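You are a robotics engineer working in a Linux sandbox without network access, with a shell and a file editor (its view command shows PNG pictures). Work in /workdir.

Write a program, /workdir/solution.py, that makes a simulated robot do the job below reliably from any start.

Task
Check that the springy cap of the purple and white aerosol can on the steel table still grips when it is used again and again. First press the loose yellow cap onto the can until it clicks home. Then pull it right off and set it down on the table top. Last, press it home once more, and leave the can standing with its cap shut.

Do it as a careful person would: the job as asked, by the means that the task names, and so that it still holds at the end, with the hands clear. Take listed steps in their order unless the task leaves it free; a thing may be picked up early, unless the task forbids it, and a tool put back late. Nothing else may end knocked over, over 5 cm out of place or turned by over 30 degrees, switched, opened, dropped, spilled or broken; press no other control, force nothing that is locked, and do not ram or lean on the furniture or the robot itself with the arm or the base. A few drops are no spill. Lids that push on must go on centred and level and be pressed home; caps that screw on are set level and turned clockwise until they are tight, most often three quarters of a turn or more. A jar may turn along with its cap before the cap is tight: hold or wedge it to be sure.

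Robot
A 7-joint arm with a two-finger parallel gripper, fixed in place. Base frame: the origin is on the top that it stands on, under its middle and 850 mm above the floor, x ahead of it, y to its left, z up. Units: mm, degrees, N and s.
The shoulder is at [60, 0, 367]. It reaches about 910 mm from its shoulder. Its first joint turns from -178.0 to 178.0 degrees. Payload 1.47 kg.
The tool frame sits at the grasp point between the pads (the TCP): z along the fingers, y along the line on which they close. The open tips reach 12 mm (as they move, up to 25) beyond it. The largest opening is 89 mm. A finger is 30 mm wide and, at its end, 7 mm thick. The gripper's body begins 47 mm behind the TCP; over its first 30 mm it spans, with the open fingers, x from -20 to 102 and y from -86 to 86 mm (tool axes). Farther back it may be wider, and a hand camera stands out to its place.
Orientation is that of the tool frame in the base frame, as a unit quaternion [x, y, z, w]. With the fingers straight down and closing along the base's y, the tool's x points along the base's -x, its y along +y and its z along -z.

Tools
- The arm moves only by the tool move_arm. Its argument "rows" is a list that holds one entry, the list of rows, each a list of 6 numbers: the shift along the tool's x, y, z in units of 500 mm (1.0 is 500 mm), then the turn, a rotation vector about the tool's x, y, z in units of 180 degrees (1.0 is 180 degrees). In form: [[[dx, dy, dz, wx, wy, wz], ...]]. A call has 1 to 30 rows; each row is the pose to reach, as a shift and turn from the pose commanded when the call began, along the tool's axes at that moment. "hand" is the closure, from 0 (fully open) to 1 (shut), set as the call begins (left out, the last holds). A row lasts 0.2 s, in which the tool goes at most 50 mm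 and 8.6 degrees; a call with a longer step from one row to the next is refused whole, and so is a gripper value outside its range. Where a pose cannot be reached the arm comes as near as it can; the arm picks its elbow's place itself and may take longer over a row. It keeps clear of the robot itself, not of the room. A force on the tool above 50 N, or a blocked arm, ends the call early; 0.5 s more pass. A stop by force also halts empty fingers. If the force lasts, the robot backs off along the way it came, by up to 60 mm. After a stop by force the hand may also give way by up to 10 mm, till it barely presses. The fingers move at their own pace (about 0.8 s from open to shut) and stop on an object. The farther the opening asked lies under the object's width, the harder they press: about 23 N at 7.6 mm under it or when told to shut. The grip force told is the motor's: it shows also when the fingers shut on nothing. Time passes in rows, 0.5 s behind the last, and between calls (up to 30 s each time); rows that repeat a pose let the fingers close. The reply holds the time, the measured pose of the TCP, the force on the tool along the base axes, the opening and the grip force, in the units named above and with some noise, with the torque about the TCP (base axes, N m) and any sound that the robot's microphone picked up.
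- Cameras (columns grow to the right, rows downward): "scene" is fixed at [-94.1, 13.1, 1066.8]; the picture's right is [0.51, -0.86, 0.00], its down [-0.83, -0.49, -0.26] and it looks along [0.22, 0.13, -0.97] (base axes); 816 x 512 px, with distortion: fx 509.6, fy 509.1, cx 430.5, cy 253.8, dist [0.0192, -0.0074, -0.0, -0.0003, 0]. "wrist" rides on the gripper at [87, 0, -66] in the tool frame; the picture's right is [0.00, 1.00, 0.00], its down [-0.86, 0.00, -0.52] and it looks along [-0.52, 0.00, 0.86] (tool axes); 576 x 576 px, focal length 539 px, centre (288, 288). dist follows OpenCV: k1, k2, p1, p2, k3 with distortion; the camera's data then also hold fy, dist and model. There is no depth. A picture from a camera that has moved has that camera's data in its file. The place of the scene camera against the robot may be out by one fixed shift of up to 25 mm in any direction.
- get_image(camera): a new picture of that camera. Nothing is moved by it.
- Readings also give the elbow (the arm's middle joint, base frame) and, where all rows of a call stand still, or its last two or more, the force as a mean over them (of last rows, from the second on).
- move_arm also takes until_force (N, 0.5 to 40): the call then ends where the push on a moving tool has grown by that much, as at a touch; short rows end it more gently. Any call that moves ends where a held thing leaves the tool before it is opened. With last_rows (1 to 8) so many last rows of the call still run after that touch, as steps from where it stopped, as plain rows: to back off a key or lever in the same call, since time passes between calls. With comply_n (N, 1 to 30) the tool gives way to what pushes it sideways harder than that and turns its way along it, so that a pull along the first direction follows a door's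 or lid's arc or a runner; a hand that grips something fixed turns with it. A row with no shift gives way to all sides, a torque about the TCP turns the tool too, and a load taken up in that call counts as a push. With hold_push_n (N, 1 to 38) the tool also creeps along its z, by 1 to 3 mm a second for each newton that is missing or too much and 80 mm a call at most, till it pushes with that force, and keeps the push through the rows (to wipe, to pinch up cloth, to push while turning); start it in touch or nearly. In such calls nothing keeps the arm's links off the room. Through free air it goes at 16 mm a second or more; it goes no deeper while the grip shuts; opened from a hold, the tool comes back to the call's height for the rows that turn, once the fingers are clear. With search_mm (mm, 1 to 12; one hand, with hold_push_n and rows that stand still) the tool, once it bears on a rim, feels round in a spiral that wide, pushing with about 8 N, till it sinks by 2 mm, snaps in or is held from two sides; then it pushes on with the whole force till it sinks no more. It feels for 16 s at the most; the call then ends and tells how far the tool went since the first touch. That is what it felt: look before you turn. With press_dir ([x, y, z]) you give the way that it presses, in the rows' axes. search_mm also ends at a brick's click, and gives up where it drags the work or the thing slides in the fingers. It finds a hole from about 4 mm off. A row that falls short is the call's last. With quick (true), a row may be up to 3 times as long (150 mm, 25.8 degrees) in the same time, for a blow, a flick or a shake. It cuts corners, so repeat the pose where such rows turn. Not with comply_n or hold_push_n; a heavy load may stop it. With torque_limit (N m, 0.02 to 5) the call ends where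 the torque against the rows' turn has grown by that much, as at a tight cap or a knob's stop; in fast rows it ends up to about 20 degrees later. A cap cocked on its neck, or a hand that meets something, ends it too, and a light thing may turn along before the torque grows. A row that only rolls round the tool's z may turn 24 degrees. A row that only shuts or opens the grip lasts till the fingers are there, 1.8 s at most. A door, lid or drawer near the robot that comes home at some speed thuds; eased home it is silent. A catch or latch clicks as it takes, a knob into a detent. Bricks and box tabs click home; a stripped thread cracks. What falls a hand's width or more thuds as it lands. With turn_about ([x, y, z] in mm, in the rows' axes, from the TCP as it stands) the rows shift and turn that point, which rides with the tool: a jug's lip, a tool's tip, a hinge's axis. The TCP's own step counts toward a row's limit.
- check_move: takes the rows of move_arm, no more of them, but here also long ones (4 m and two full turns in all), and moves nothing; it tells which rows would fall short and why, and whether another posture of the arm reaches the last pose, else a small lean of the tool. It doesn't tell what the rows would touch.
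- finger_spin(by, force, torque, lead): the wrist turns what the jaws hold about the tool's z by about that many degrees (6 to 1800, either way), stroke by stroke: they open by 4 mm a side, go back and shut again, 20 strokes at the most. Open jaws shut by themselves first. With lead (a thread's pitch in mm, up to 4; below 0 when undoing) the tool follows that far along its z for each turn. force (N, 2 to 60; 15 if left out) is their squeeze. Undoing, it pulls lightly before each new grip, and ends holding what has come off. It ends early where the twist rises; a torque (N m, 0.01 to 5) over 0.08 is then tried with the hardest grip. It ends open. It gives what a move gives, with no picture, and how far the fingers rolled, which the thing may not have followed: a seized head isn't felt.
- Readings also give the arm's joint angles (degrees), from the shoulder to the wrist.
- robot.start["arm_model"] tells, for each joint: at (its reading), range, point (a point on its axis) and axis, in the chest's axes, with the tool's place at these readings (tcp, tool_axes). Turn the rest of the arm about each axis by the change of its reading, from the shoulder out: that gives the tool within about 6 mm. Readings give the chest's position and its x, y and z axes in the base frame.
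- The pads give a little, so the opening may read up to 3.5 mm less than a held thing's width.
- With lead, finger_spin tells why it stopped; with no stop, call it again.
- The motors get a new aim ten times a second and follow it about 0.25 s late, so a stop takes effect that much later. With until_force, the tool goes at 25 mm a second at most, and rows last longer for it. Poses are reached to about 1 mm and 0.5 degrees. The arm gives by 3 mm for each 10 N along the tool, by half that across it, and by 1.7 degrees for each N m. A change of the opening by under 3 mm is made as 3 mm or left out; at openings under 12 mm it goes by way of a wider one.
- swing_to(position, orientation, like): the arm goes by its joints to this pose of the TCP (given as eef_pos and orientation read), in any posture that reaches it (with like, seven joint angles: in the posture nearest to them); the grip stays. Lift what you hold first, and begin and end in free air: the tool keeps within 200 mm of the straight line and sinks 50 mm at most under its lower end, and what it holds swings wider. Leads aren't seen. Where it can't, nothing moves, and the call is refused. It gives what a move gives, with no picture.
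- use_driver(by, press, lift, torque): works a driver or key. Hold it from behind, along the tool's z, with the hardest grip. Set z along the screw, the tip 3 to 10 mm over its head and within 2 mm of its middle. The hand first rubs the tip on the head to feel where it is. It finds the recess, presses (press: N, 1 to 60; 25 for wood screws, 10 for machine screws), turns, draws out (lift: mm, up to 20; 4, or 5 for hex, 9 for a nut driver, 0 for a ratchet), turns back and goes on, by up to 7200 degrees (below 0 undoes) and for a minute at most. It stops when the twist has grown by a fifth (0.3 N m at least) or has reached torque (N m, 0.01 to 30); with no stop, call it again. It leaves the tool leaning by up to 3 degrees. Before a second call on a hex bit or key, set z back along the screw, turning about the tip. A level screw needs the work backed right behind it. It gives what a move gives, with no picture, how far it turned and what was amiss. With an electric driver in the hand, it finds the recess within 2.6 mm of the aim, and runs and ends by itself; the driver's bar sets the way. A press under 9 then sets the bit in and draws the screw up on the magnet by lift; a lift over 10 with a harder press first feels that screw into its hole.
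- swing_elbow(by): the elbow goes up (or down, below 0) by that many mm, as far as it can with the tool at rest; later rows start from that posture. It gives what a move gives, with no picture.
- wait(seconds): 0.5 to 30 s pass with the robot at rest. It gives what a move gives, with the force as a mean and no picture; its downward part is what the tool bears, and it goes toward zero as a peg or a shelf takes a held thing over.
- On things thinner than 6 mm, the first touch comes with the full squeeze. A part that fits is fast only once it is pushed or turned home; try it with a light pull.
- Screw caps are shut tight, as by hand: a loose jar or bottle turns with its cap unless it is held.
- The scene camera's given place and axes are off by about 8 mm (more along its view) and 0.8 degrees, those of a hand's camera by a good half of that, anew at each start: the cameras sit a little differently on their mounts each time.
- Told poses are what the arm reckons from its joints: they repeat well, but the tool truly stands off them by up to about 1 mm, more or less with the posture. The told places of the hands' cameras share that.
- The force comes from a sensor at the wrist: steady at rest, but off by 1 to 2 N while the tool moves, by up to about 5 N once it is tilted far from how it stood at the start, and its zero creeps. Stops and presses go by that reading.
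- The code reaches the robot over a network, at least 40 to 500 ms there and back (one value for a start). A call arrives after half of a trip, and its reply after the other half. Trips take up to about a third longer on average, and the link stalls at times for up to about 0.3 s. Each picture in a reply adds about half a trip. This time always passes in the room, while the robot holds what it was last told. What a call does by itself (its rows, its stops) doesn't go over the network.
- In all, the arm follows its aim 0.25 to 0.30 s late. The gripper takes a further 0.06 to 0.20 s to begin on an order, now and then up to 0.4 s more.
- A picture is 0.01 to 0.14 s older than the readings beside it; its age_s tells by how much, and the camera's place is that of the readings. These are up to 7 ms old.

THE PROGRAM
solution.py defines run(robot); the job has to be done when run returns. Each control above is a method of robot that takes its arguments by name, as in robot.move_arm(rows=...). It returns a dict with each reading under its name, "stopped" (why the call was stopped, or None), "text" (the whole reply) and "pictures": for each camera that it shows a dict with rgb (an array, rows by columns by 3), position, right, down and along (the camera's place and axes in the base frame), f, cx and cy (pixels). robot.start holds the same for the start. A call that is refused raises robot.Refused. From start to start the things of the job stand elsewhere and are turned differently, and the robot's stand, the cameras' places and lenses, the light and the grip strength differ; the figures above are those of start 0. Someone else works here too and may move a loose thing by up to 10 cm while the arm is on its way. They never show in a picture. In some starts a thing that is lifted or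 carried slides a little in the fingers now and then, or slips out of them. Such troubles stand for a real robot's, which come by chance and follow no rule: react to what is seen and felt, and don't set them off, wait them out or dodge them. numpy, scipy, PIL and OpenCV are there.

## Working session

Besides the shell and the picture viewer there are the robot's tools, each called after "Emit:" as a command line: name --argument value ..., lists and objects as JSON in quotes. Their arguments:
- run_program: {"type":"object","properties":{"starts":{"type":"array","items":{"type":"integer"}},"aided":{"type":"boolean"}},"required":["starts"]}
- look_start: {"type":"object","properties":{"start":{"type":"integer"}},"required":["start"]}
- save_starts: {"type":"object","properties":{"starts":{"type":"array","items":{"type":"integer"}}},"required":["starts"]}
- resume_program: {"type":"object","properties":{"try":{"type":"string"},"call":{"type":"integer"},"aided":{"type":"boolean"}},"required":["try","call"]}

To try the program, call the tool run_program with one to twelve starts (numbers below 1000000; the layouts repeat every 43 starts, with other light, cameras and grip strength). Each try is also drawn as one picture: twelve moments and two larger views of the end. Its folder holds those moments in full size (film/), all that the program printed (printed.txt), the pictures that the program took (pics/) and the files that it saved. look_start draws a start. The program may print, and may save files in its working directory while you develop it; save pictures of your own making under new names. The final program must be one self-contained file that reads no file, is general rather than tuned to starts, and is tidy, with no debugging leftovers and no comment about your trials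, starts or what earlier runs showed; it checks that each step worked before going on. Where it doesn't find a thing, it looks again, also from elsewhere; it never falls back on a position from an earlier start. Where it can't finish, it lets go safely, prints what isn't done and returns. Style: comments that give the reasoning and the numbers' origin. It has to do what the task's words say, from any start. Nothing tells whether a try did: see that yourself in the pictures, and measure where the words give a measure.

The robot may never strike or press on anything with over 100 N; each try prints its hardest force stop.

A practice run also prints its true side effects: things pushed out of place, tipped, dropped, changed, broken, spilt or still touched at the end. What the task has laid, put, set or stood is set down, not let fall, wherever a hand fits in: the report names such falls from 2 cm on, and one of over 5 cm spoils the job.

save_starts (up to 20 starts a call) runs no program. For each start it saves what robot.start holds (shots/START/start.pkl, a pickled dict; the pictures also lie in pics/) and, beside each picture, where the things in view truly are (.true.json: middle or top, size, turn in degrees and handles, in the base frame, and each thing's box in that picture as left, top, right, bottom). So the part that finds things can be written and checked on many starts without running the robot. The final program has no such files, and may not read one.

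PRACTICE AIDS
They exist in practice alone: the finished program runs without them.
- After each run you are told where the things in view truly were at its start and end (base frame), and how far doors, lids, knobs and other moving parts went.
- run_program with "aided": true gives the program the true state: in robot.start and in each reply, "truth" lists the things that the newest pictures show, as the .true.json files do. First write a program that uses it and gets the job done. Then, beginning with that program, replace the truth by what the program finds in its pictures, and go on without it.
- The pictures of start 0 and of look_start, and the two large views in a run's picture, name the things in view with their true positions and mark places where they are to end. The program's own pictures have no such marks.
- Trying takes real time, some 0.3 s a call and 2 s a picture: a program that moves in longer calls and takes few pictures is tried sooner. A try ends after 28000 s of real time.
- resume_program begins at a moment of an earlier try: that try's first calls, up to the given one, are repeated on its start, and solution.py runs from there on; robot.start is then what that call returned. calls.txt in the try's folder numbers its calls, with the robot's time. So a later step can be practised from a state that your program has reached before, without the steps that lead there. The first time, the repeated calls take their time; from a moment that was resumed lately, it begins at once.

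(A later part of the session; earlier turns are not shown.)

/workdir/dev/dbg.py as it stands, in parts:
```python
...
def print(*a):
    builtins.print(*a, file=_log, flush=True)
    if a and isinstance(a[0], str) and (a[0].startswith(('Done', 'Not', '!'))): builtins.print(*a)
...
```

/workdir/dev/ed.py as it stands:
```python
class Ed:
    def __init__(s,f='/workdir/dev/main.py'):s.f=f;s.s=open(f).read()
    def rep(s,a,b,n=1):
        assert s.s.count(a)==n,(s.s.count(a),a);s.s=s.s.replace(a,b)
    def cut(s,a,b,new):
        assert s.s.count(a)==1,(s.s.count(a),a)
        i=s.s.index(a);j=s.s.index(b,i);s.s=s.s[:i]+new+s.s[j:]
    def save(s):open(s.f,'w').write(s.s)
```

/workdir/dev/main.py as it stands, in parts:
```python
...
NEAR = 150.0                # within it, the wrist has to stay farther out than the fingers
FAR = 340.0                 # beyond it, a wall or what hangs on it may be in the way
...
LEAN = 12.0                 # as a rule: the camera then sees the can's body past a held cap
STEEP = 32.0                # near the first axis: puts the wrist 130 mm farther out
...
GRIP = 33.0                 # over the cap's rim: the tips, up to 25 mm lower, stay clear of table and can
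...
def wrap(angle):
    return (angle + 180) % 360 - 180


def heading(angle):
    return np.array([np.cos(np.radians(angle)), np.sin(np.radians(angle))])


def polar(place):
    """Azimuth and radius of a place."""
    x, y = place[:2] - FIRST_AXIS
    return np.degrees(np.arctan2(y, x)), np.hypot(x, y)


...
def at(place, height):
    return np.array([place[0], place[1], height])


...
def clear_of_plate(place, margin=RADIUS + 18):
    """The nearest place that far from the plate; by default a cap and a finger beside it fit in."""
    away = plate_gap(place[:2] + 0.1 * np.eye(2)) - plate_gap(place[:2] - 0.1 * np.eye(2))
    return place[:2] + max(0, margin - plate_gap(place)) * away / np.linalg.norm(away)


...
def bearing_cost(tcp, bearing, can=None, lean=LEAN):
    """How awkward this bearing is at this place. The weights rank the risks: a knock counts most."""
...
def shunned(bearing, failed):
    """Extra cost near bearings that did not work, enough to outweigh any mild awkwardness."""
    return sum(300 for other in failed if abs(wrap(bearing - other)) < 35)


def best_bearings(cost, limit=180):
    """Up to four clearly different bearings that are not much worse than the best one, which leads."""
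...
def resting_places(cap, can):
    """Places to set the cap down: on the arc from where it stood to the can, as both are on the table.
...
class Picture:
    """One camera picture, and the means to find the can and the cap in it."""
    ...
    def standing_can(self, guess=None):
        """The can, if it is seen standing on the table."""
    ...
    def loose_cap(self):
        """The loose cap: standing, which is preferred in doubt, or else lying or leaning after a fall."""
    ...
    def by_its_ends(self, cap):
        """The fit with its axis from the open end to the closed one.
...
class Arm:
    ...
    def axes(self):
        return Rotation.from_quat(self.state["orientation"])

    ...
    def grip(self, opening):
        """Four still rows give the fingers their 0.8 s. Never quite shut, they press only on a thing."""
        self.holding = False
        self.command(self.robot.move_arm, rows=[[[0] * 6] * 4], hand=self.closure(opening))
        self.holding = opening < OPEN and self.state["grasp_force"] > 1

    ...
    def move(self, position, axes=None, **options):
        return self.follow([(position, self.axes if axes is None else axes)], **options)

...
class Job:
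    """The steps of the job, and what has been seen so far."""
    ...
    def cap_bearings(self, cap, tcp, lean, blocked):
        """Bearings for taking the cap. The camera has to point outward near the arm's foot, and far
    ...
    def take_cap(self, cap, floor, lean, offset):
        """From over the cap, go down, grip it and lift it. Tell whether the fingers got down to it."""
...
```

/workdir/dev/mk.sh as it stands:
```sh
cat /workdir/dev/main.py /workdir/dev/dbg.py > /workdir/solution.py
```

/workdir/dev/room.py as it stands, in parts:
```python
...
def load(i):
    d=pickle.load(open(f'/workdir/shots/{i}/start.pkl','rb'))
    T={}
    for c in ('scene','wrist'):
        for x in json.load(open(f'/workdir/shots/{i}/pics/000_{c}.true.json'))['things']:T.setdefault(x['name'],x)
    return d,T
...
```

Emit:
run_program --starts '[87,88,89,90,91,92,93,94,95,96,97,98]' --aided false

```text
start 87: the program ran to its end; ended at 194 s after 96 calls; force stops 0; side effects: none; picture: runs/094_start87/film.png
truly, at the start (base frame, mm): aerosol can middle [36.0, -226.0, 115.0], turned 9.0 degrees; white hand towel middle [393.0, -240.0, 272.0], its own corners [[457.0, -174.0, 73.0], [333.0, -312.0, 74.0], [332.0, -316.0, 106.0], [464.0, -181.0, 108.0]], 5% lying open; nail brush middle [318.0, -247.0, 15.0], turned -135.0 degrees; lid middle [269.0, -127.0, 30.0], turned -135.0 degrees
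truly, at the end (base frame, mm): aerosol can middle [36.0, -225.0, 115.0], turned 11.0 degrees; steel side table top [153.0, -87.0, 0.0], turned -135.0 degrees; lid middle [36.0, -225.0, 230.0], turned -61.0 degrees; white hand towel middle [393.0, -240.0, 272.0], its own corners [[457.0, -174.0, 73.0], [333.0, -312.0, 74.0], [332.0, -316.0, 106.0], [464.0, -181.0, 108.0]], 5% lying open; lever of the door to the golf den middle [-42.0, -531.0, 92.0], turned to -0.0 degrees (shut 0.0, open 40.0); nail brush middle [318.0, -247.0, 15.0], turned -135.0 degrees
truly, parts that move: lever of the door to the golf den turns from 0 (shut) to 40 (open) degrees: -0 at the start, -0 to -0 on the way, -0 at the end; paper roll of the paper towel holder turns from 0 (shut) to 360 (open) degrees: 0 at the start, 0 to 0 on the way, 0 at the end
Done: the cap clicked home, came off, was set down and clicked home again.

start 88: the program ran to its end; ended at 161 s after 96 calls; force stops 0; side effects: none; picture: runs/094_start88/film.png
truly, at the start (base frame, mm): aerosol can middle [169.0, 177.0, 115.0], turned -68.0 degrees; lid middle [92.0, 304.0, 30.0], turned -45.0 degrees; nail brush middle [212.0, 354.0, 15.0], turned -45.0 degrees; white hand towel middle [205.0, 428.0, 272.0], its own corners [[141.0, 491.0, 73.0], [278.0, 367.0, 75.0], [281.0, 366.0, 107.0], [148.0, 499.0, 107.0]], 5% lying open
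truly, at the end (base frame, mm): aerosol can middle [176.0, 174.0, 115.0], turned -67.0 degrees; lid middle [176.0, 174.0, 230.0], turned -73.0 degrees; white hand towel middle [205.0, 428.0, 272.0], its own corners [[141.0, 491.0, 73.0], [278.0, 367.0, 75.0], [281.0, 366.0, 107.0], [148.0, 499.0, 107.0]], 5% lying open; nail brush middle [212.0, 354.0, 15.0], turned -45.0 degrees
truly, parts that move: lever of the door to the golf den turns from 0 (shut) to 40 (open) degrees: -0 at the start, -0 to -0 on the way, -0 at the end
Done: the cap clicked home, came off, was set down and clicked home again.

start 89: the program ran to its end; ended at 198 s after 114 calls; force stops 0; side effects: none; picture: runs/094_start89/film.png
truly, at the start (base frame, mm): aerosol can middle [402.0, 220.0, 115.0], turned -66.0 degrees; white hand towel middle [240.0, 393.0, 272.0], its own corners [[176.0, 456.0, 73.0], [313.0, 332.0, 75.0], [317.0, 331.0, 107.0], [183.0, 464.0, 107.0]], 5% lying open; lever of the door to the golf den middle [531.0, -42.0, 92.0], turned to -0.0 degrees (shut 0.0, open 40.0); nail brush middle [247.0, 318.0, 15.0], turned -45.0 degrees
truly, at the end (base frame, mm): aerosol can middle [400.0, 219.0, 115.0], turned -70.0 degrees; lid middle [400.0, 219.0, 230.0], turned 82.0 degrees; white hand towel middle [240.0, 393.0, 272.0], its own corners [[176.0, 456.0, 73.0], [313.0, 332.0, 75.0], [317.0, 331.0, 107.0], [183.0, 464.0, 107.0]], 5% lying open; nail brush middle [247.0, 318.0, 15.0], turned -45.0 degrees; lever of the door to the golf den middle [531.0, -42.0, 92.0], turned to -0.0 degrees (shut 0.0, open 40.0)
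truly, parts that move: lever of the door to the golf den turns from 0 (shut) to 40 (open) degrees: -0 at the start, -0 to -0 on the way, -0 at the end
Done: the cap clicked home, came off, was set down and clicked home again.

start 90: the program ran to its end; ended at 207 s after 133 calls; force stops 0; side effects: none; picture: runs/094_start90/film.png
truly, at the start (base frame, mm): aerosol can middle [105.0, -238.0, 115.0], turned -33.0 degrees; steel side table top [153.0, -87.0, 0.0], turned -135.0 degrees; white hand towel middle [394.0, -239.0, 272.0], its own corners [[457.0, -173.0, 73.0], [334.0, -312.0, 74.0], [334.0, -316.0, 106.0], [465.0, -180.0, 108.0]], 5% lying open; lever of the door to the golf den middle [-42.0, -531.0, 92.0], turned to -0.0 degrees (shut 0.0, open 40.0)
truly, at the end (base frame, mm): aerosol can middle [107.0, -235.0, 115.0], turned -35.0 degrees; steel side table top [153.0, -87.0, 0.0], turned -135.0 degrees; lid middle [107.0, -235.0, 230.0], turned 162.0 degrees; white hand towel middle [394.0, -239.0, 272.0], its own corners [[457.0, -173.0, 73.0], [334.0, -312.0, 74.0], [334.0, -316.0, 106.0], [465.0, -180.0, 108.0]], 5% lying open; nail brush middle [318.0, -247.0, 15.0], turned -135.0 degrees; lever of the door to the golf den middle [-42.0, -531.0, 92.0], turned to -0.0 degrees (shut 0.0, open 40.0)
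truly, parts that move: lever of the door to the golf den turns from 0 (shut) to 40 (open) degrees: -0 at the start, -0 to -0 on the way, -0 at the end; paper roll of the paper towel holder turns from 0 (shut) to 360 (open) degrees: 0 at the start, 0 to 0 on the way, 0 at the end
Done: the cap clicked home, came off, was set down and clicked home again.

start 91: the program ran to its end; ended at 229 s after 129 calls; force stops 0; side effects: none; picture: runs/094_start91/film.png
truly, at the start (base frame, mm): aerosol can middle [225.0, -128.0, 115.0], turned 177.0 degrees; steel side table top [170.0, 47.0, 0.0], turned -90.0 degrees; lever of the door to the golf den middle [345.0, -405.0, 92.0], turned to -0.0 degrees (shut 0.0, open 40.0); white hand towel middle [448.0, 107.0, 272.0], its own corners [[447.0, 198.0, 73.0], [456.0, 13.0, 75.0], [458.0, 10.0, 107.0], [457.0, 198.0, 107.0]], 5% lying open; nail brush middle [400.0, 50.0, 15.0], turned -90.0 degrees
truly, at the end (base frame, mm): aerosol can middle [225.0, -132.0, 115.0], turned 173.0 degrees; steel side table top [170.0, 47.0, 0.0], turned -90.0 degrees; lid middle [225.0, -132.0, 230.0], turned -29.0 degrees; white hand towel middle [448.0, 107.0, 272.0], its own corners [[447.0, 198.0, 73.0], [456.0, 13.0, 75.0], [458.0, 10.0, 107.0], [457.0, 198.0, 107.0]], 5% lying open; nail brush middle [400.0, 50.0, 15.0], turned -90.0 degrees; lever of the door to the golf den middle [345.0, -405.0, 92.0], turned to -0.0 degrees (shut 0.0, open 40.0)
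truly, parts that move: lever of the door to the golf den turns from 0 (shut) to 40 (open) degrees: -0 at the start, -0 to -0 on the way, -0 at the end
Done: the cap clicked home, came off, was set down and clicked home again.

start 92: the program ran to its end; ended at 178 s after 121 calls; force stops 0; side effects: none; picture: runs/094_start92/film.png
truly, at the start (base frame, mm): aerosol can middle [263.0, 233.0, 115.0], turned 166.0 degrees; white hand towel middle [170.0, 393.0, 272.0], its own corners [[105.0, 456.0, 73.0], [242.0, 331.0, 75.0], [246.0, 331.0, 107.0], [112.0, 464.0, 107.0]], 5% lying open; nail brush middle [177.0, 318.0, 15.0], turned -45.0 degrees; lid middle [56.0, 269.0, 30.0], turned -45.0 degrees
truly, at the end (base frame, mm): aerosol can middle [260.0, 235.0, 115.0], turned 171.0 degrees; lid middle [260.0, 235.0, 230.0], turned 102.0 degrees; white hand towel middle [169.0, 393.0, 272.0], its own corners [[104.0, 457.0, 73.0], [242.0, 333.0, 75.0], [245.0, 332.0, 106.0], [111.0, 464.0, 108.0]], 5% lying open; nail brush middle [177.0, 318.0, 15.0], turned -45.0 degrees; lever of the door to the golf den middle [460.0, -42.0, 92.0], turned to -0.0 degrees (shut 0.0, open 40.0)
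truly, parts that move: lever of the door to the golf den turns from 0 (shut) to 40 (open) degrees: -0 at the start, -0 to -0 on the way, -0 at the end
Done: the cap clicked home, came off, was set down and clicked home again.

start 93: the program ran to its end; ended at 226 s after 134 calls; force stops 0; side effects: none; picture: runs/094_start93/film.png
truly, at the start (base frame, mm): aerosol can middle [205.0, 142.0, 115.0], turned -130.0 degrees; white hand towel middle [205.0, 428.0, 272.0], its own corners [[140.0, 492.0, 73.0], [277.0, 367.0, 75.0], [281.0, 366.0, 107.0], [147.0, 499.0, 107.0]], 5% lying open; lever of the door to the golf den middle [496.0, -7.0, 92.0], turned to -0.0 degrees (shut 0.0, open 40.0); nail brush middle [212.0, 354.0, 15.0], turned -45.0 degrees; lid middle [92.0, 304.0, 30.0], turned -45.0 degrees
truly, at the end (base frame, mm): aerosol can middle [201.0, 140.0, 115.0], turned -128.0 degrees; lid middle [201.0, 140.0, 230.0], turned 73.0 degrees; white hand towel middle [204.0, 430.0, 272.0], its own corners [[132.0, 491.0, 73.0], [275.0, 367.0, 74.0], [280.0, 365.0, 107.0], [146.0, 496.0, 108.0]], 5% lying open; nail brush middle [212.0, 354.0, 15.0], turned -45.0 degrees; lever of the door to the golf den middle [496.0, -7.0, 92.0], turned to -0.0 degrees (shut 0.0, open 40.0)
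truly, parts that move: lever of the door to the golf den turns from 0 (shut) to 40 (open) degrees: -0 at the start, -0 to -0 on the way, -0 at the end; cold lever of the sink tap turns from 0 (shut) to 80 (open) degrees: 0 at the start, 0 to 0 on the way, 0 at the end
Done: the cap clicked home, came off, was set down and clicked home again.

start 94: the program ran to its end; ended at 195 s after 98 calls; force stops 0; side effects: none; picture: runs/094_start94/film.png
truly, at the start (base frame, mm): aerosol can middle [42.0, -170.0, 115.0], turned -64.0 degrees; white hand towel middle [108.0, -448.0, 272.0], its own corners [[198.0, -447.0, 73.0], [13.0, -456.0, 75.0], [10.0, -458.0, 107.0], [198.0, -457.0, 107.0]], 5% lying open; cold lever of the sink tap middle [606.0, -383.0, 138.0], turned to 0.0 degrees (shut 0.0, open 80.0); paper roll of the paper towel holder middle [135.0, -420.0, 826.0], turned to 0.0 degrees (shut 0.0, open 360.0)
truly, at the end (base frame, mm): aerosol can middle [42.0, -168.0, 115.0], turned -67.0 degrees; lid middle [42.0, -168.0, 230.0], turned 92.0 degrees; white hand towel middle [108.0, -448.0, 272.0], its own corners [[198.0, -447.0, 73.0], [13.0, -456.0, 75.0], [10.0, -458.0, 107.0], [198.0, -457.0, 107.0]], 5% lying open; nail brush middle [50.0, -400.0, 15.0], turned -180.0 degrees
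truly, parts that move: cold lever of the sink tap turns from 0 (shut) to 80 (open) degrees: 0 at the start, 0 to 0 on the way, 0 at the end; paper roll of the paper towel holder turns from 0 (shut) to 360 (open) degrees: 0 at the start, 0 to 0 on the way, 0 at the end
Done: the cap clicked home, came off, was set down and clicked home again.

start 95: the program ran to its end; ended at 189 s after 116 calls; force stops 0; side effects: none; picture: runs/094_start95/film.png
truly, at the start (base frame, mm): aerosol can middle [355.0, 144.0, 115.0], turned -163.0 degrees; white hand towel middle [240.0, 393.0, 272.0], its own corners [[176.0, 456.0, 73.0], [313.0, 332.0, 75.0], [317.0, 331.0, 107.0], [183.0, 464.0, 107.0]], 5% lying open; lid middle [127.0, 269.0, 30.0], turned -45.0 degrees; paper roll of the paper towel holder middle [201.0, 393.0, 826.0], turned to 0.0 degrees (shut 0.0, open 360.0); nail brush middle [247.0, 318.0, 15.0], turned -45.0 degrees
truly, at the end (base frame, mm): aerosol can middle [358.0, 142.0, 115.0], turned -163.0 degrees; lid middle [358.0, 142.0, 230.0], turned 65.0 degrees; white hand towel middle [240.0, 393.0, 272.0], its own corners [[176.0, 456.0, 73.0], [313.0, 332.0, 75.0], [317.0, 331.0, 107.0], [183.0, 464.0, 107.0]], 5% lying open; lever of the door to the golf den middle [531.0, -42.0, 92.0], turned to -0.0 degrees (shut 0.0, open 40.0); nail brush middle [247.0, 318.0, 15.0], turned -45.0 degrees
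truly, parts that move: paper roll of the paper towel holder turns from 0 (shut) to 360 (open) degrees: 0 at the start, 0 to 0 on the way, 0 at the end; lever of the door to the golf den turns from 0 (shut) to 40 (open) degrees: -0 at the start, -0 to -0 on the way, -0 at the end
Done: the cap clicked home, came off, was set down and clicked home again.

start 96: the program ran to its end; ended at 168 s after 102 calls; force stops 0; side effects: none; picture: runs/094_start96/film.png
truly, at the start (base frame, mm): aerosol can middle [94.0, -189.0, 115.0], turned 151.0 degrees; steel side table top [47.0, -170.0, 0.0], turned 180.0 degrees; white hand towel middle [107.0, -448.0, 272.0], its own corners [[198.0, -447.0, 73.0], [13.0, -456.0, 75.0], [10.0, -458.0, 107.0], [198.0, -457.0, 107.0]], 5% lying open; lid middle [100.0, -280.0, 30.0], turned 180.0 degrees; nail brush middle [50.0, -400.0, 15.0], turned 180.0 degrees
truly, at the end (base frame, mm): aerosol can middle [94.0, -188.0, 115.0], turned 149.0 degrees; steel side table top [47.0, -170.0, 0.0], turned 180.0 degrees; lid middle [94.0, -188.0, 230.0], turned -180.0 degrees; white hand towel middle [107.0, -448.0, 272.0], its own corners [[198.0, -447.0, 73.0], [13.0, -456.0, 75.0], [10.0, -458.0, 107.0], [198.0, -457.0, 107.0]], 5% lying open; nail brush middle [50.0, -400.0, 15.0], turned 180.0 degrees
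Done: the cap clicked home, came off, was set down and clicked home again.

start 97: the program ran to its end; ended at 196 s after 116 calls; force stops 0; side effects: none; picture: runs/094_start97/film.png
truly, at the start (base frame, mm): aerosol can middle [197.0, 220.0, 115.0], turned 36.0 degrees; white hand towel middle [240.0, 393.0, 272.0], its own corners [[176.0, 456.0, 73.0], [313.0, 332.0, 75.0], [317.0, 331.0, 107.0], [183.0, 464.0, 107.0]], 5% lying open; lid middle [127.0, 269.0, 30.0], turned -45.0 degrees; nail brush middle [247.0, 318.0, 15.0], turned -45.0 degrees
truly, at the end (base frame, mm): aerosol can middle [198.0, 220.0, 115.0], turned 36.0 degrees; lid middle [198.0, 220.0, 230.0], turned 51.0 degrees; white hand towel middle [240.0, 393.0, 272.0], its own corners [[176.0, 456.0, 73.0], [313.0, 332.0, 75.0], [317.0, 331.0, 107.0], [183.0, 464.0, 107.0]], 5% lying open; nail brush middle [247.0, 318.0, 15.0], turned -45.0 degrees
truly, parts that move: lever of the door to the golf den turns from 0 (shut) to 40 (open) degrees: -0 at the start, -0 to -0 on the way, -0 at the end
Done: the cap clicked home, came off, was set down and clicked home again.

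start 98: the program ran to its end; ended at 369 s after 173 calls; force stops 1, the hardest at 50 N; side effects: tile foam can was pushed out of place; picture: runs/094_start98/film.png
truly, at the start (base frame, mm): aerosol can middle [366.0, -81.0, 115.0], turned 130.0 degrees; white hand towel middle [398.0, 108.0, 272.0], its own corners [[397.0, 198.0, 73.0], [406.0, 13.0, 75.0], [408.0, 10.0, 107.0], [407.0, 198.0, 107.0]], 5% lying open; lever of the door to the golf den middle [296.0, -405.0, 92.0], turned to -0.0 degrees (shut 0.0, open 40.0)
truly, at the end (base frame, mm): aerosol can middle [172.0, -122.0, 115.0], turned -125.0 degrees; white hand towel middle [398.0, 108.0, 272.0], its own corners [[396.0, 199.0, 73.0], [406.0, 14.0, 75.0], [409.0, 11.0, 106.0], [407.0, 200.0, 108.0]], 5% lying open; lid middle [198.0, -52.0, 33.0], turned -12.0 degrees; nail brush middle [350.0, 50.0, 15.0], turned -90.0 degrees; lever of the door to the golf den middle [296.0, -405.0, 92.0], turned to -0.0 degrees (shut 0.0, open 40.0)
truly, parts that move: lever of the door to the golf den turns from 0 (shut) to 40 (open) degrees: -0 at the start, -0 to -0 on the way, -0 at the end; paper roll of the paper towel holder turns from 0 (shut) to 360 (open) degrees: 0 at the start, 0 to 0 on the way, 0 at the end
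Not done: press the cap home again; leave the can shut in its place (the cap could not be picked up).
```

View /workdir/runs/094_start98/film.png

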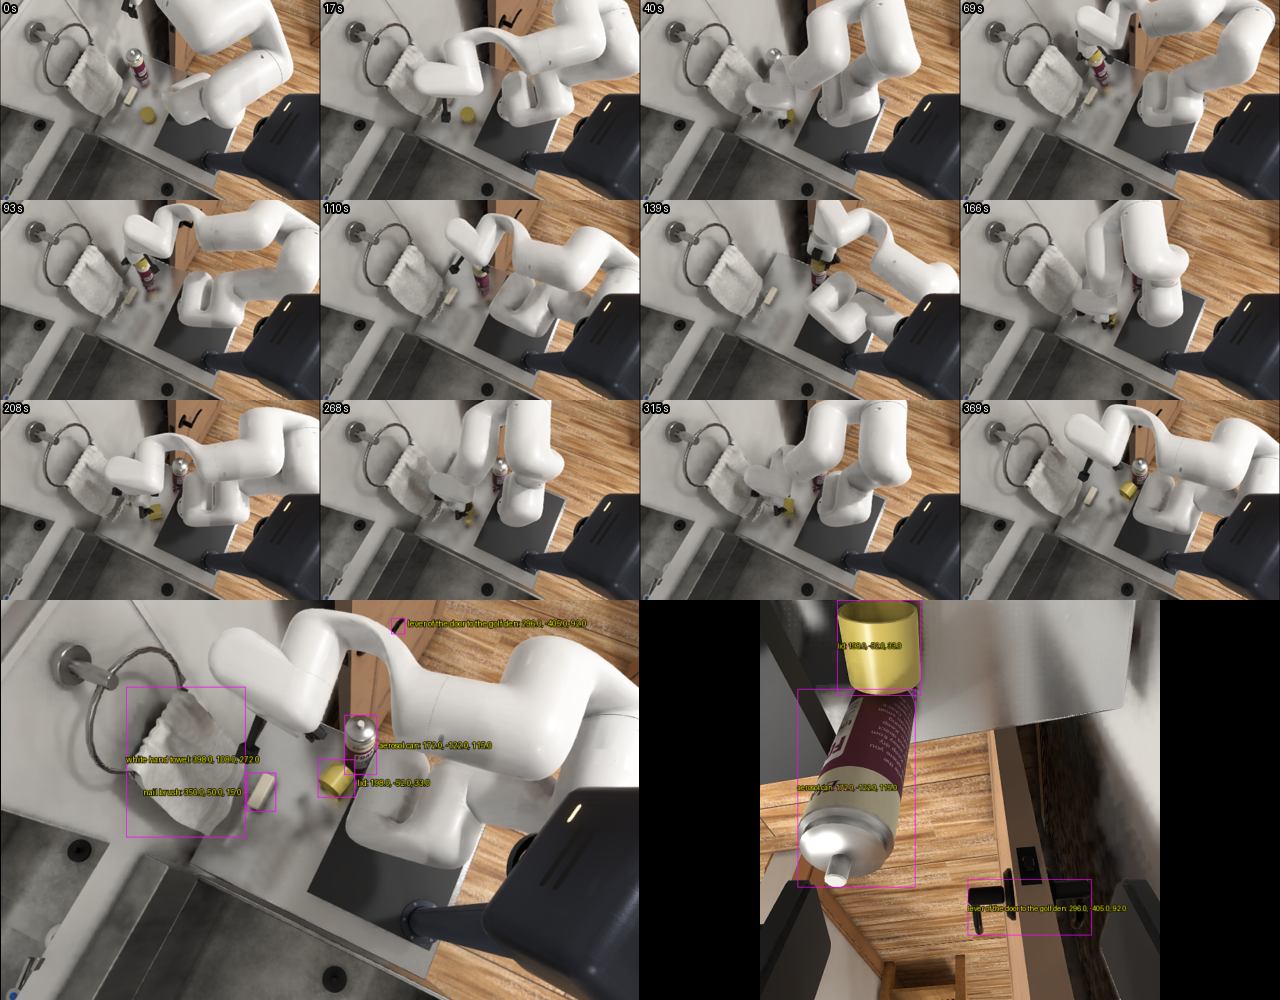

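```bash
cd /workdir; cp dev/main.py dev/main_v8.py; sed -n 70,173p runs/094_start98/calls.txt | tr '\n' ';' | sed 's/ s / /g; s/move_arm/mv/g'; echo; ls runs/094_start98/pics | grep png | tr '\n' ' '
```

```text
70 131.8 mv;71 133.7 mv;72 136.9 mv;73 138.9 mv;74 142.1 mv;75 144.0 mv;76 147.2 mv;77 149.4 mv;78 149.9 get_image;79 151.6 mv;80 154.0 swing_to;81 154.5 check_move;82 156.3 mv;83 156.7 get_image;84 166.0 mv;85 168.9 mv;86 171.1 mv;87 173.2 mv;88 173.7 get_image;89 174.9 check_move;90 177.1 mv;91 183.2 mv;92 183.7 get_image;93 186.2 mv;94 190.0 mv;95 192.2 mv;96 194.0 mv;97 196.3 mv;98 197.5 swing_to;99 199.2 mv;100 199.7 get_image;101 202.6 mv;102 204.1 mv;103 204.6 get_image;104 205.9 check_move;105 207.7 mv;106 213.9 mv;107 214.4 get_image;108 216.8 mv;109 220.5 mv;110 222.6 mv;111 224.4 mv;112 226.7 mv;113 229.3 swing_to;114 229.8 check_move;115 231.6 mv;116 239.8 mv;117 242.8 mv;118 245.6 mv;119 247.7 mv;120 250.7 mv;121 251.2 get_image;122 253.9 mv;123 256.4 swing_to;124 256.9 check_move;125 258.7 mv;126 264.8 mv;127 265.3 get_image;128 267.8 mv;129 270.9 mv;130 273.3 mv;131 275.1 mv;132 277.4 mv;133 280.0 swing_to;134 280.4 check_move;135 282.2 mv;136 290.4 mv;137 293.1 mv;138 295.9 mv;139 298.0 mv;140 301.1 mv;141 301.6 get_image;142 304.2 mv;143 306.7 swing_to;144 307.1 check_move;145 308.9 mv;146 315.1 mv;147 315.6 get_image;148 318.1 mv;149 321.3 mv;150 323.6 mv;151 325.4 mv;152 327.7 mv;153 330.2 swing_to;154 330.6 check_move;155 332.4 mv;156 334.9 mv;157 336.6 mv;158 339.2 mv;159 341.3 mv;160 341.7 get_image;161 344.0 mv;162 346.1 swing_to;163 346.7 check_move;164 348.7 mv;165 354.9 mv;166 355.3 get_image;167 358.2 mv;168 359.6 mv;169 360.0 get_image;170 362.6 mv;171 365.1 swing_to;172 365.6 get_image;173 368.3 mv;
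000_scene.png 000_wrist.png 001_scene.png 011_wrist.png 018_wrist.png 023_wrist.png 035_wrist.png 037_wrist.png 042_wrist.png 100_wrist.png 106_wrist.png 112_wrist.png 117_wrist.png 127_wrist.png 130_wrist.png 135_wrist.png 151_wrist.png 158_wrist.png 175_wrist.png 182_wrist.png 196_wrist.png 203_wrist.png 206_scene.png 209_wrist.png 
```

```bash
cd /workdir/dev; python3 - <<'EOF'
import json, numpy as np
from PIL import Image
import main as m
np.set_printoptions(precision=1, suppress=True)
class A: pass
ns=(117,127,130,182,196,203,209)
o=Image.new('RGB',(4*400,800))
can=np.array([172,-122.])
for i,n in enumerate(ns):
    d=json.load(open(f'/workdir/runs/094_start98/pics/{n:03d}_wrist.json'))
    im=Image.open(f'/workdir/runs/094_start98/pics/{n:03d}_wrist.png').convert('RGB')
    o.paste(im.resize((400,400)),(400*(i%4),400*(i//4)))
    d['rgb']=np.array(im); p=m.Picture(d)
    c=p.loose_cap(); k=p.standing_can(can)
    if k: can=k.foot[:2]
    print(n,'eye',p.eye,'yaw',round(np.degrees(np.arctan2(-p.axes[2][1],-p.axes[2][0]))),'can',k and k.foot)
    if c:
        c=p.by_its_ends(c)
        j=m.Job.__new__(m.Job); j.can=can; j.arm=A(); j.arm.bearing=0
        tcp=m.at(m.clear_of_plate(c.middle,26),33); r=m.polar(c.middle)[1]; lean=32 if r<150 else 12
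        print('   ',c.middle,c.axis,'r',round(r),j.cap_bearings(c,tcp,lean,[]))
        if n>=196:
            for l in (12,32,45): print('      ',l,[(b,round(min(9999,m.bearing_cost(tcp,b,can,l)))) for b in range(-40,181,10)])
o.save('v98.png')
EOF
```

```text
117 eye [316.1 146.9 186.6] yaw 30 can None
    [229.   98.7  27.4] [ 0. -0.  1.] r 196 [0, -20, -40, 20]
127 eye [315.3 148.8 366.3] yaw 30 can [ 169.4 -121.8   -1.9]
    [204.9  70.9  31.6] [ 0.8  0.6 -0. ] r 161 [-5]
130 eye [315.2 148.4 341.7] yaw 30 can [ 169.7 -121.6   -1.5]
    [204.8  70.6  31.2] [ 0.8  0.6 -0. ] r 161 [-5]
182 eye [348.5  95.7 186.8] yaw 22 can None
    [249.5  60.4  29.5] [ 0.4 -0.9 -0. ] r 199 [5, -75, -15, 25]
196 eye [204.9 187.  321.3] yaw 113 can None
    [200.7 -54.1  32.8] [ 0.2  1.  -0. ] r 151 [45]
       12 [(-40, 9999), (-30, 9999), (-20, 9999), (-10, 9999), (0, 9999), (10, 9999), (20, 9999), (30, 9999), (40, 456), (50, 295), (60, 420), (70, 903), (80, 1284), (90, 1437), (100, 1569), (110, 1701), (120, 1884), (130, 1948), (140, 9999), (150, 9999), (160, 9999), (170, 9999), (180, 9999)]
       32 [(-40, 9999), (-30, 9999), (-20, 9999), (-10, 9999), (0, 9999), (10, 9999), (20, 9999), (30, 9999), (40, 9999), (50, 146), (60, 107), (70, 220), (80, 699), (90, 1126), (100, 1411), (110, 1637), (120, 1978), (130, 2210), (140, 9999), (150, 9999), (160, 9999), (170, 9999), (180, 9999)]
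       45 [(-40, 9999), (-30, 9999), (-20, 9999), (-10, 9999), (0, 9999), (10, 9999), (20, 9999), (30, 9999), (40, 9999), (50, 178), (60, 125), (70, 147), (80, 337), (90, 841), (100, 1257), (110, 1557), (120, 1953), (130, 9999), (140, 9999), (150, 9999), (160, 9999), (170, 9999), (180, 9999)]
203 eye [283.4   0.2 186.7] yaw 34 can None
    [196.7 -55.6  31.4] [0.2 1.  0. ] r 148 []
       12 [(-40, 9999), (-30, 9999), (-20, 9999), (-10, 9999), (0, 9999), (10, 9999), (20, 9999), (30, 9999), (40, 9999), (50, 348), (60, 568), (70, 1062), (80, 1383), (90, 1518), (100, 1655), (110, 1864), (120, 1967), (130, 2069), (140, 9999), (150, 9999), (160, 9999), (170, 9999), (180, 9999)]
       32 [(-40, 9999), (-30, 9999), (-20, 9999), (-10, 9999), (0, 9999), (10, 9999), (20, 9999), (30, 9999), (40, 9999), (50, 220), (60, 143), (70, 322), (80, 855), (90, 1271), (100, 1530), (110, 1810), (120, 2153), (130, 2400), (140, 9999), (150, 9999), (160, 9999), (170, 9999), (180, 9999)]
       45 [(-40, 9999), (-30, 9999), (-20, 9999), (-10, 9999), (0, 9999), (10, 9999), (20, 9999), (30, 9999), (40, 9999), (50, 271), (60, 150), (70, 174), (80, 476), (90, 997), (100, 1399), (110, 1726), (120, 2121), (130, 2422), (140, 9999), (150, 9999), (160, 9999), (170, 9999), (180, 9999)]
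209 eye [290.4  54.8 366.6] yaw 79 can [ 172.  -126.6   -1.9]
    [199.  -55.4  33.5] [0.2 1.  0. ] r 150 []
       12 [(-40, 9999), (-30, 9999), (-20, 9999), (-10, 9999), (0, 9999), (10, 9999), (20, 9999), (30, 9999), (40, 9999), (50, 326), (60, 469), (70, 959), (80, 1348), (90, 1476), (100, 1607), (110, 1765), (120, 1887), (130, 1988), (140, 9999), (150, 9999), (160, 9999), (170, 9999), (180, 9999)]
       32 [(-40, 9999), (-30, 9999), (-20, 9999), (-10, 9999), (0, 9999), (10, 9999), (20, 9999), (30, 9999), (40, 9999), (50, 174), (60, 120), (70, 230), (80, 753), (90, 1187), (100, 1453), (110, 1705), (120, 2045), (130, 2287), (140, 9999), (150, 9999), (160, 9999), (170, 9999), (180, 9999)]
       45 [(-40, 9999), (-30, 9999), (-20, 9999), (-10, 9999), (0, 9999), (10, 9999), (20, 9999), (30, 9999), (40, 9999), (50, 206), (60, 134), (70, 158), (80, 383), (90, 896), (100, 1319), (110, 1623), (120, 2016), (130, 2312), (140, 9999), (150, 9999), (160, 9999), (170, 9999), (180, 9999)]
```

View /workdir/dev/v98.png

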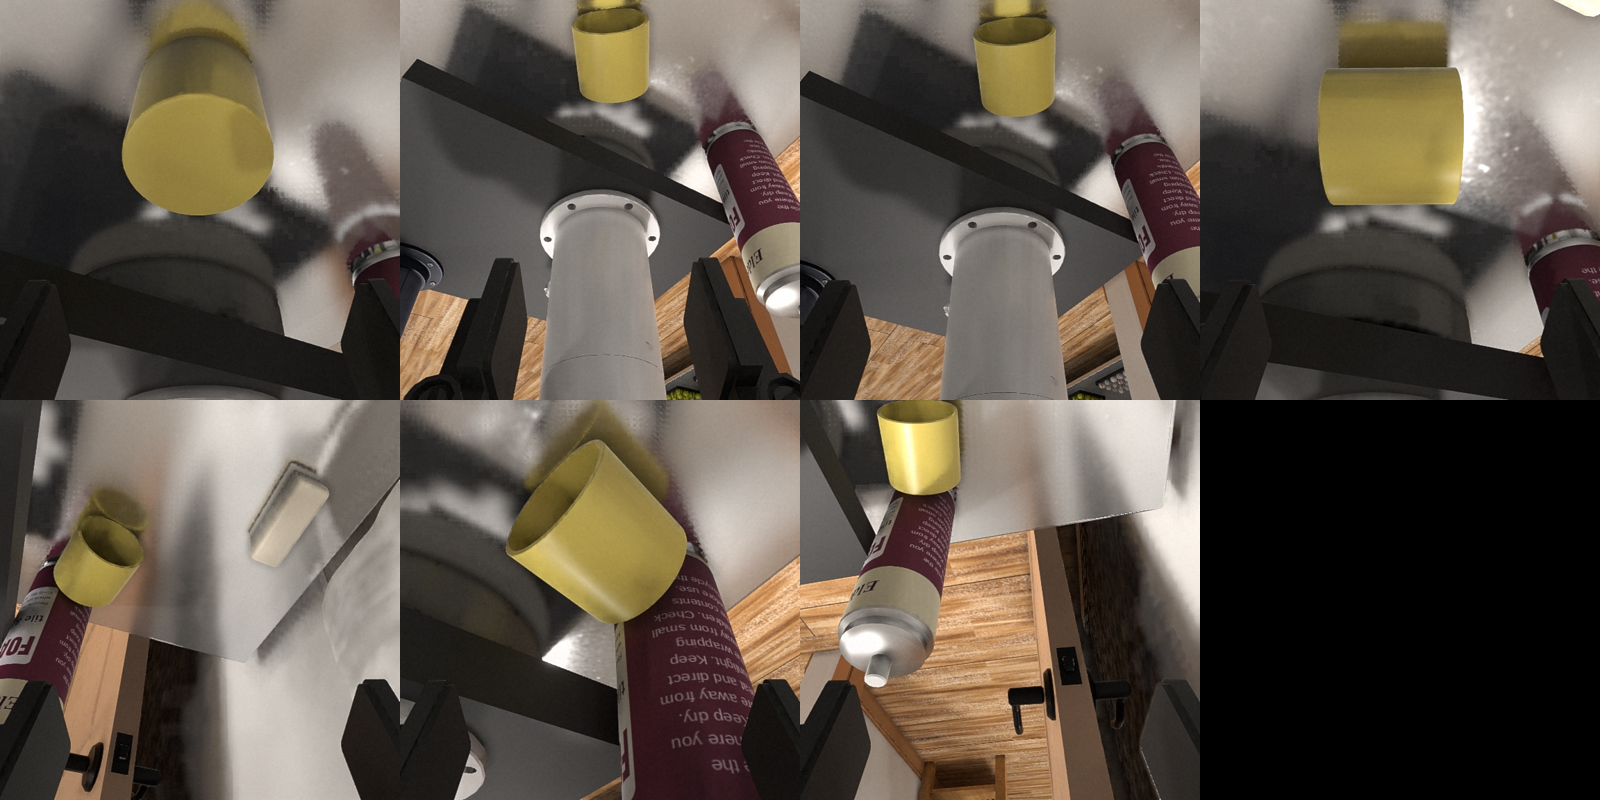

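```bash
cd /workdir; sh dev/mk.sh; md5sum solution.py
```

```text
a9d90d9f31704d5670e0180e646fdeae  solution.py
```

Emit:
resume_program --try "094_start98" --call 159 --aided true

```text
start 98: the program ran to its end; ended at 349 s after 5 calls; force stops 0; side effects: tile foam can was pushed out of place; picture: runs/095_start98/film.png
truly, at the start (base frame, mm): aerosol can middle [366.0, -81.0, 115.0], turned 130.0 degrees; white hand towel middle [398.0, 108.0, 272.0], its own corners [[397.0, 198.0, 73.0], [406.0, 13.0, 75.0], [408.0, 10.0, 107.0], [407.0, 198.0, 107.0]], 5% lying open; lever of the door to the golf den middle [296.0, -405.0, 92.0], turned to -0.0 degrees (shut 0.0, open 40.0)
truly, at the end (base frame, mm): aerosol can middle [172.0, -122.0, 115.0], turned -125.0 degrees; white hand towel middle [398.0, 108.0, 272.0], its own corners [[396.0, 199.0, 73.0], [406.0, 14.0, 75.0], [409.0, 11.0, 106.0], [407.0, 200.0, 108.0]], 5% lying open; lid middle [198.0, -52.0, 33.0], turned -12.0 degrees; nail brush middle [350.0, 50.0, 15.0], turned -90.0 degrees; lever of the door to the golf den middle [296.0, -405.0, 92.0], turned to -0.0 degrees (shut 0.0, open 40.0)
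truly, parts that move: lever of the door to the golf den turns from 0 (shut) to 40 (open) degrees: -0 at the start, -0 to -0 on the way, -0 at the end; paper roll of the paper towel holder turns from 0 (shut) to 360 (open) degrees: 0 at the start, 0 to 0 on the way, 0 at the end
Not done: press the cap home; pull the cap off; set the cap down; press the cap home again; leave the can shut in its place (the cap could not be picked up).
```

```bash
cd /workdir/dev; python3 - <<'EOF'
from ed import Ed
e=Ed()
e.rep('''def best_bearings(cost, limit=180):''','''def best_bearings(cost):''')
e.rep('''for bearing in range(-limit, limit + 1, 5)}''','''for bearing in range(-180, 181, 5)}''')
e.cut('''    def cap_bearings(self, cap, tcp, lean, blocked):''','''    def take_cap(''','''    def cap_approach(self, cap, tcp, blocked):
        """The lean and the bearings for taking the cap.

        The camera should point outward near the arm's foot, and inward far out, which turns the
        hand's flat side to the wall. A lying cap is taken square on, and best with the camera toward
        its closed end, which tipping then turns up. Next best is the open end; taken by both ends
        it can only be moved.
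        """
        azimuth, radius = polar(cap.middle)

        def cost(lean, bearing):
            quarters = wrap(azimuth + bearing - cap.yaw) / 90
            awkward = (0, 70, 35)[abs(round(quarters))] + 1200 * (quarters - round(quarters)) ** 2
            awry = abs(bearing) > 40 if lean == STEEP else radius > FAR and abs(bearing) < 140
            return (bearing_cost(tcp, bearing, self.can, lean) + awkward * cap.lying + 250 * awry
                    + 0.05 * abs(bearing - self.arm.bearing) + shunned(bearing, blocked))

        # A steep grip needs a second, usual one after it. Up to 40 mm beyond NEAR it is still worth
        # that once the usual lean has been blocked.
        lean = STEEP if radius < NEAR + 40 * bool(blocked) else LEAN
        return lean, best_bearings(lambda bearing: cost(lean, bearing))

''')
e.rep('''        arm.move(at(tcp[:2] + 0.6 * offset * heading(arm.yaw), floor + 95), axes, settle=2)
        free = arm.force
''','''        if not arm.move(at(tcp[:2] + 0.6 * offset * heading(arm.yaw), floor + 95), axes, until_force=8, settle=2):
            return False
        free = arm.force
''')
e.rep('''            radius = polar(aim.middle)[1]
            lean = STEEP if radius < NEAR else LEAN
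            offset = 0 if NEAR <= radius <= FAR else 45
            tcp = at(aim.middle if floor else clear_of_plate(aim.middle, 26), floor + GRIP)
            bearings = self.cap_bearings(aim, tcp, lean, blocked)
''','''            tcp = at(aim.middle if floor else clear_of_plate(aim.middle, 26), floor + GRIP)
            lean, bearings = self.cap_approach(aim, tcp, blocked)
            far = polar(tcp)[1] > FAR
            offset = 45 if far or lean == STEEP else 0
''')
e.rep('''                if radius > FAR:
                    arm.move(entry''','''                if far:
                    arm.move(entry''')
e.save()
EOF
sh mk.sh
```

```text
(no output)
```

Emit:
resume_program --try "094_start98" --call 159 --aided true

```text
start 98: the program ran to its end; ended at 407 s after 32 calls; force stops 0; side effects: tile foam can was pushed out of place; picture: runs/096_start98/film.png
truly, at the start (base frame, mm): aerosol can middle [366.0, -81.0, 115.0], turned 130.0 degrees; white hand towel middle [398.0, 108.0, 272.0], its own corners [[397.0, 198.0, 73.0], [406.0, 13.0, 75.0], [408.0, 10.0, 107.0], [407.0, 198.0, 107.0]], 5% lying open; lever of the door to the golf den middle [296.0, -405.0, 92.0], turned to -0.0 degrees (shut 0.0, open 40.0)
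truly, at the end (base frame, mm): aerosol can middle [172.0, -122.0, 115.0], turned -125.0 degrees; white hand towel middle [398.0, 108.0, 272.0], its own corners [[396.0, 199.0, 73.0], [406.0, 14.0, 75.0], [409.0, 11.0, 106.0], [407.0, 200.0, 108.0]], 5% lying open; lid middle [208.0, -44.0, 33.0], turned -40.0 degrees; nail brush middle [350.0, 50.0, 15.0], turned -90.0 degrees; lever of the door to the golf den middle [296.0, -405.0, 92.0], turned to -0.0 degrees (shut 0.0, open 40.0)
truly, parts that move: lever of the door to the golf den turns from 0 (shut) to 40 (open) degrees: -0 at the start, -0 to -0 on the way, -0 at the end
Not done: press the cap home; pull the cap off; set the cap down; press the cap home again; leave the can shut in its place (there is no room to set the cap down).
```

```bash
cd /workdir; grep -v "seated\|can None\|PIC scene" runs/096_start98/log.txt | sed 's/press_cap\/pick_cap\///' | cut -c1-260
```

```text
2 t344 survey/find/draw_in [241.8  96.1 320.3] F [-0.2 -0.1  1.1] w 88.8 g 0.1   
3 t345 survey/find/swing_to [180.  178.7 319.7] F [ 0.3 -0.8  0.6] w 88.8 g 0.0 [ 68 -54   1 159 -12  77 -75]  
4 survey/find/note PIC wrist [('aer', [172.0, -122.0, 115.0], 0), ('lid', [198.0, -52.0, 33.0], 90)]
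     cap [194.2 -81.8  34.6] [12.6 55.9] sup [0.1 1.  0.5 0.8]
6 t349 survey/find/swing_to [100.5 210.6 320. ] F [ 0.1 -0.4  0.7] w 88.8 g 0.0 [ 90 -54   1 160 -11  77 -75]  
7 survey/find/note PIC wrist [('aer', [172.0, -122.0, 115.0], 0), ('lid', [198.0, -52.0, 33.0], 90)]
9 t353 survey/find/swing_to [240.6 117.2 320.2] F [ 0.3 -0.4  0.3] w 88.8 g 0.1 [ 46 -54   0 159 -12  78 -75]  
10 survey/find/note PIC wrist [('aer', [172.0, -122.0, 115.0], 0), ('lid', [198.0, -52.0, 33.0], 90)]
     can [ 174.8 -124.7   -1. ] [0.4 0. ] sup [0.3 0.2 0.4 0.9 0.4 0.  0.1 0.7]
     cap [194.1 -83.6  32.3] [13.1 55.8] sup [1.  1.  0.3 0.8]
11 t356 grasp_cap/go_over/swing_to [241.4 -70.8 319.5] F [0.  0.4 1.5] w 88.8 g 0.1 [ -8 -52  -3 157 -10  84 -41]  
13 t359 grasp_cap/go_over [201.  -54.1 270.6] F [0.3 0.6 1.5] w 88.8 g 0.1 [ -6 -64  -1 170  -9  84 -40]  
14 t365 grasp_cap [201.3 -54.4 139.7] F [0.2 0.4 1.5] w 88.8 g 0.1   
15 grasp_cap/note PIC wrist [('aer', [172.0, -122.0, 115.0], 0), ('lid', [198.0, -52.0, 33.0], 90)]
     cap [190.3 -84.8  31.5] [12.4 55.9] sup [1. 1. 0. 1.]
16 t369 grasp_cap/take_cap [197.  -59.5 106.2] F [0.2 1.  2. ] w 88.8 g 0.0  stopped in row 2: the force on the tool changed by as much as wa 
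18 t372 grasp_cap/find/draw_in [195.5 -60.7 319.9] F [0.  0.1 1.1] w 88.8 g 0.0   
19 t375 grasp_cap/find/swing_to [271.3 -41.3 319.7] F [-0.2  0.   1.1] w 88.8 g 0.1 [  2 -54   0 159 -12  77 -74]  
20 grasp_cap/find/note PIC wrist [('aer', [172.0, -122.0, 115.0], 0), ('lid', [198.0, -52.0, 33.0], 90)]
     can [ 172.1 -126.5   -2. ] [ 0.5 -0.1] sup [0.3 0.9 0.8 1.  0.8 0.6 0.8 0.8]
     cap [192.6 -84.5  33.7] [12.5 55.9] sup [1. 1. 0. 1.]
21 t378 grasp_cap/go_over/swing_to [246.  -74.4 319.7] F [0.1 0.1 1.5] w 88.8 g 0.1 [ -8 -52  -2 158 -11  82 -50]  
23 t380 grasp_cap/go_over [232.3 -23.5 270.1] F [0.3 0.2 1.4] w 88.8 g 0.1 [ -3 -56   5 167  -4  78 -42]  
24 t386 grasp_cap [232.4 -23.5 140.1] F [0.6 0.3 1.4] w 88.8 g 0.1   
25 grasp_cap/note PIC wrist [('aer', [172.0, -122.0, 115.0], 0), ('lid', [198.0, -52.0, 33.0], 90)]
     cap [191.1 -84.3  31.2] [12.4 55.9] sup [1.  1.  0.1 1. ]
26 t391 grasp_cap/take_cap [216.3 -42.2  94.8] F [0.2 0.6 2.2] w 88.8 g 0.1   
27 t395 grasp_cap/take_cap [195.6 -60.8  39.2] F [0.7 0.8 2.2] w 88.8 g 0.0   
28 t397 grasp_cap/take_cap/grip [196.2 -60.5  40.4] F [0.6 1.5 6.1] w 62.9 g 7.6   
29 t399 grasp_cap/take_cap [195.1 -61.2  82.7] F [0.2 0.5 2. ] w 62.9 g 8.2   
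Not done: press the cap home; pull the cap off; set the cap down; press the cap home again; leave the can shut in its place (there is no room to set the cap down).
30 t402 give_up/let_go [195.6 -61.5  40.3] F [0.4 1.1 2.6] w 62.4 g 7.5  stopped in row 11: the force on the tool changed by as much as w 
31 t405 give_up/let_go/grip [195.6 -61.4  40.4] F [0.4 1.1 2.9] w 88.3 g 0.1   
32 t407 draw_in [195.8 -61.1 318.9] F [0.4 0.7 2.1] w 88.3 g 0.0   
```

```bash
cd /workdir; cat > dev/probe98.py <<'EOF'

_init = Job.__init__
def _preset(self, robot):
    _init(self, robot)
    self.rests = resting_places(np.array([230.0, 100.0]), np.array([366.0, -81.0]))
Job.__init__ = _preset
EOF
cat dev/main.py dev/dbg.py dev/probe98.py > solution.py
```

```text
(no output)
```

Emit:
resume_program --try "094_start98" --call 159 --aided true

```text
start 98: the program ran to its end; ended at 1054 s after 302 calls; force stops 0; side effects: tile foam can was pushed out of place; picture: runs/097_start98/film.png
truly, at the start (base frame, mm): aerosol can middle [366.0, -81.0, 115.0], turned 130.0 degrees; white hand towel middle [398.0, 108.0, 272.0], its own corners [[397.0, 198.0, 73.0], [406.0, 13.0, 75.0], [408.0, 10.0, 107.0], [407.0, 198.0, 107.0]], 5% lying open; lever of the door to the golf den middle [296.0, -405.0, 92.0], turned to -0.0 degrees (shut 0.0, open 40.0)
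truly, at the end (base frame, mm): aerosol can middle [182.0, -122.0, 115.0], turned -129.0 degrees; lid middle [182.0, -122.0, 230.0], turned -69.0 degrees; white hand towel middle [398.0, 108.0, 272.0], its own corners [[396.0, 199.0, 73.0], [406.0, 14.0, 75.0], [409.0, 11.0, 106.0], [406.0, 200.0, 108.0]], 5% lying open; nail brush middle [350.0, 50.0, 15.0], turned -90.0 degrees
truly, parts that move: lever of the door to the golf den turns from 0 (shut) to 40 (open) degrees: -0 at the start, -0 to -0 on the way, -0 at the end
Done: the cap clicked home, came off, was set down and clicked home again.
```

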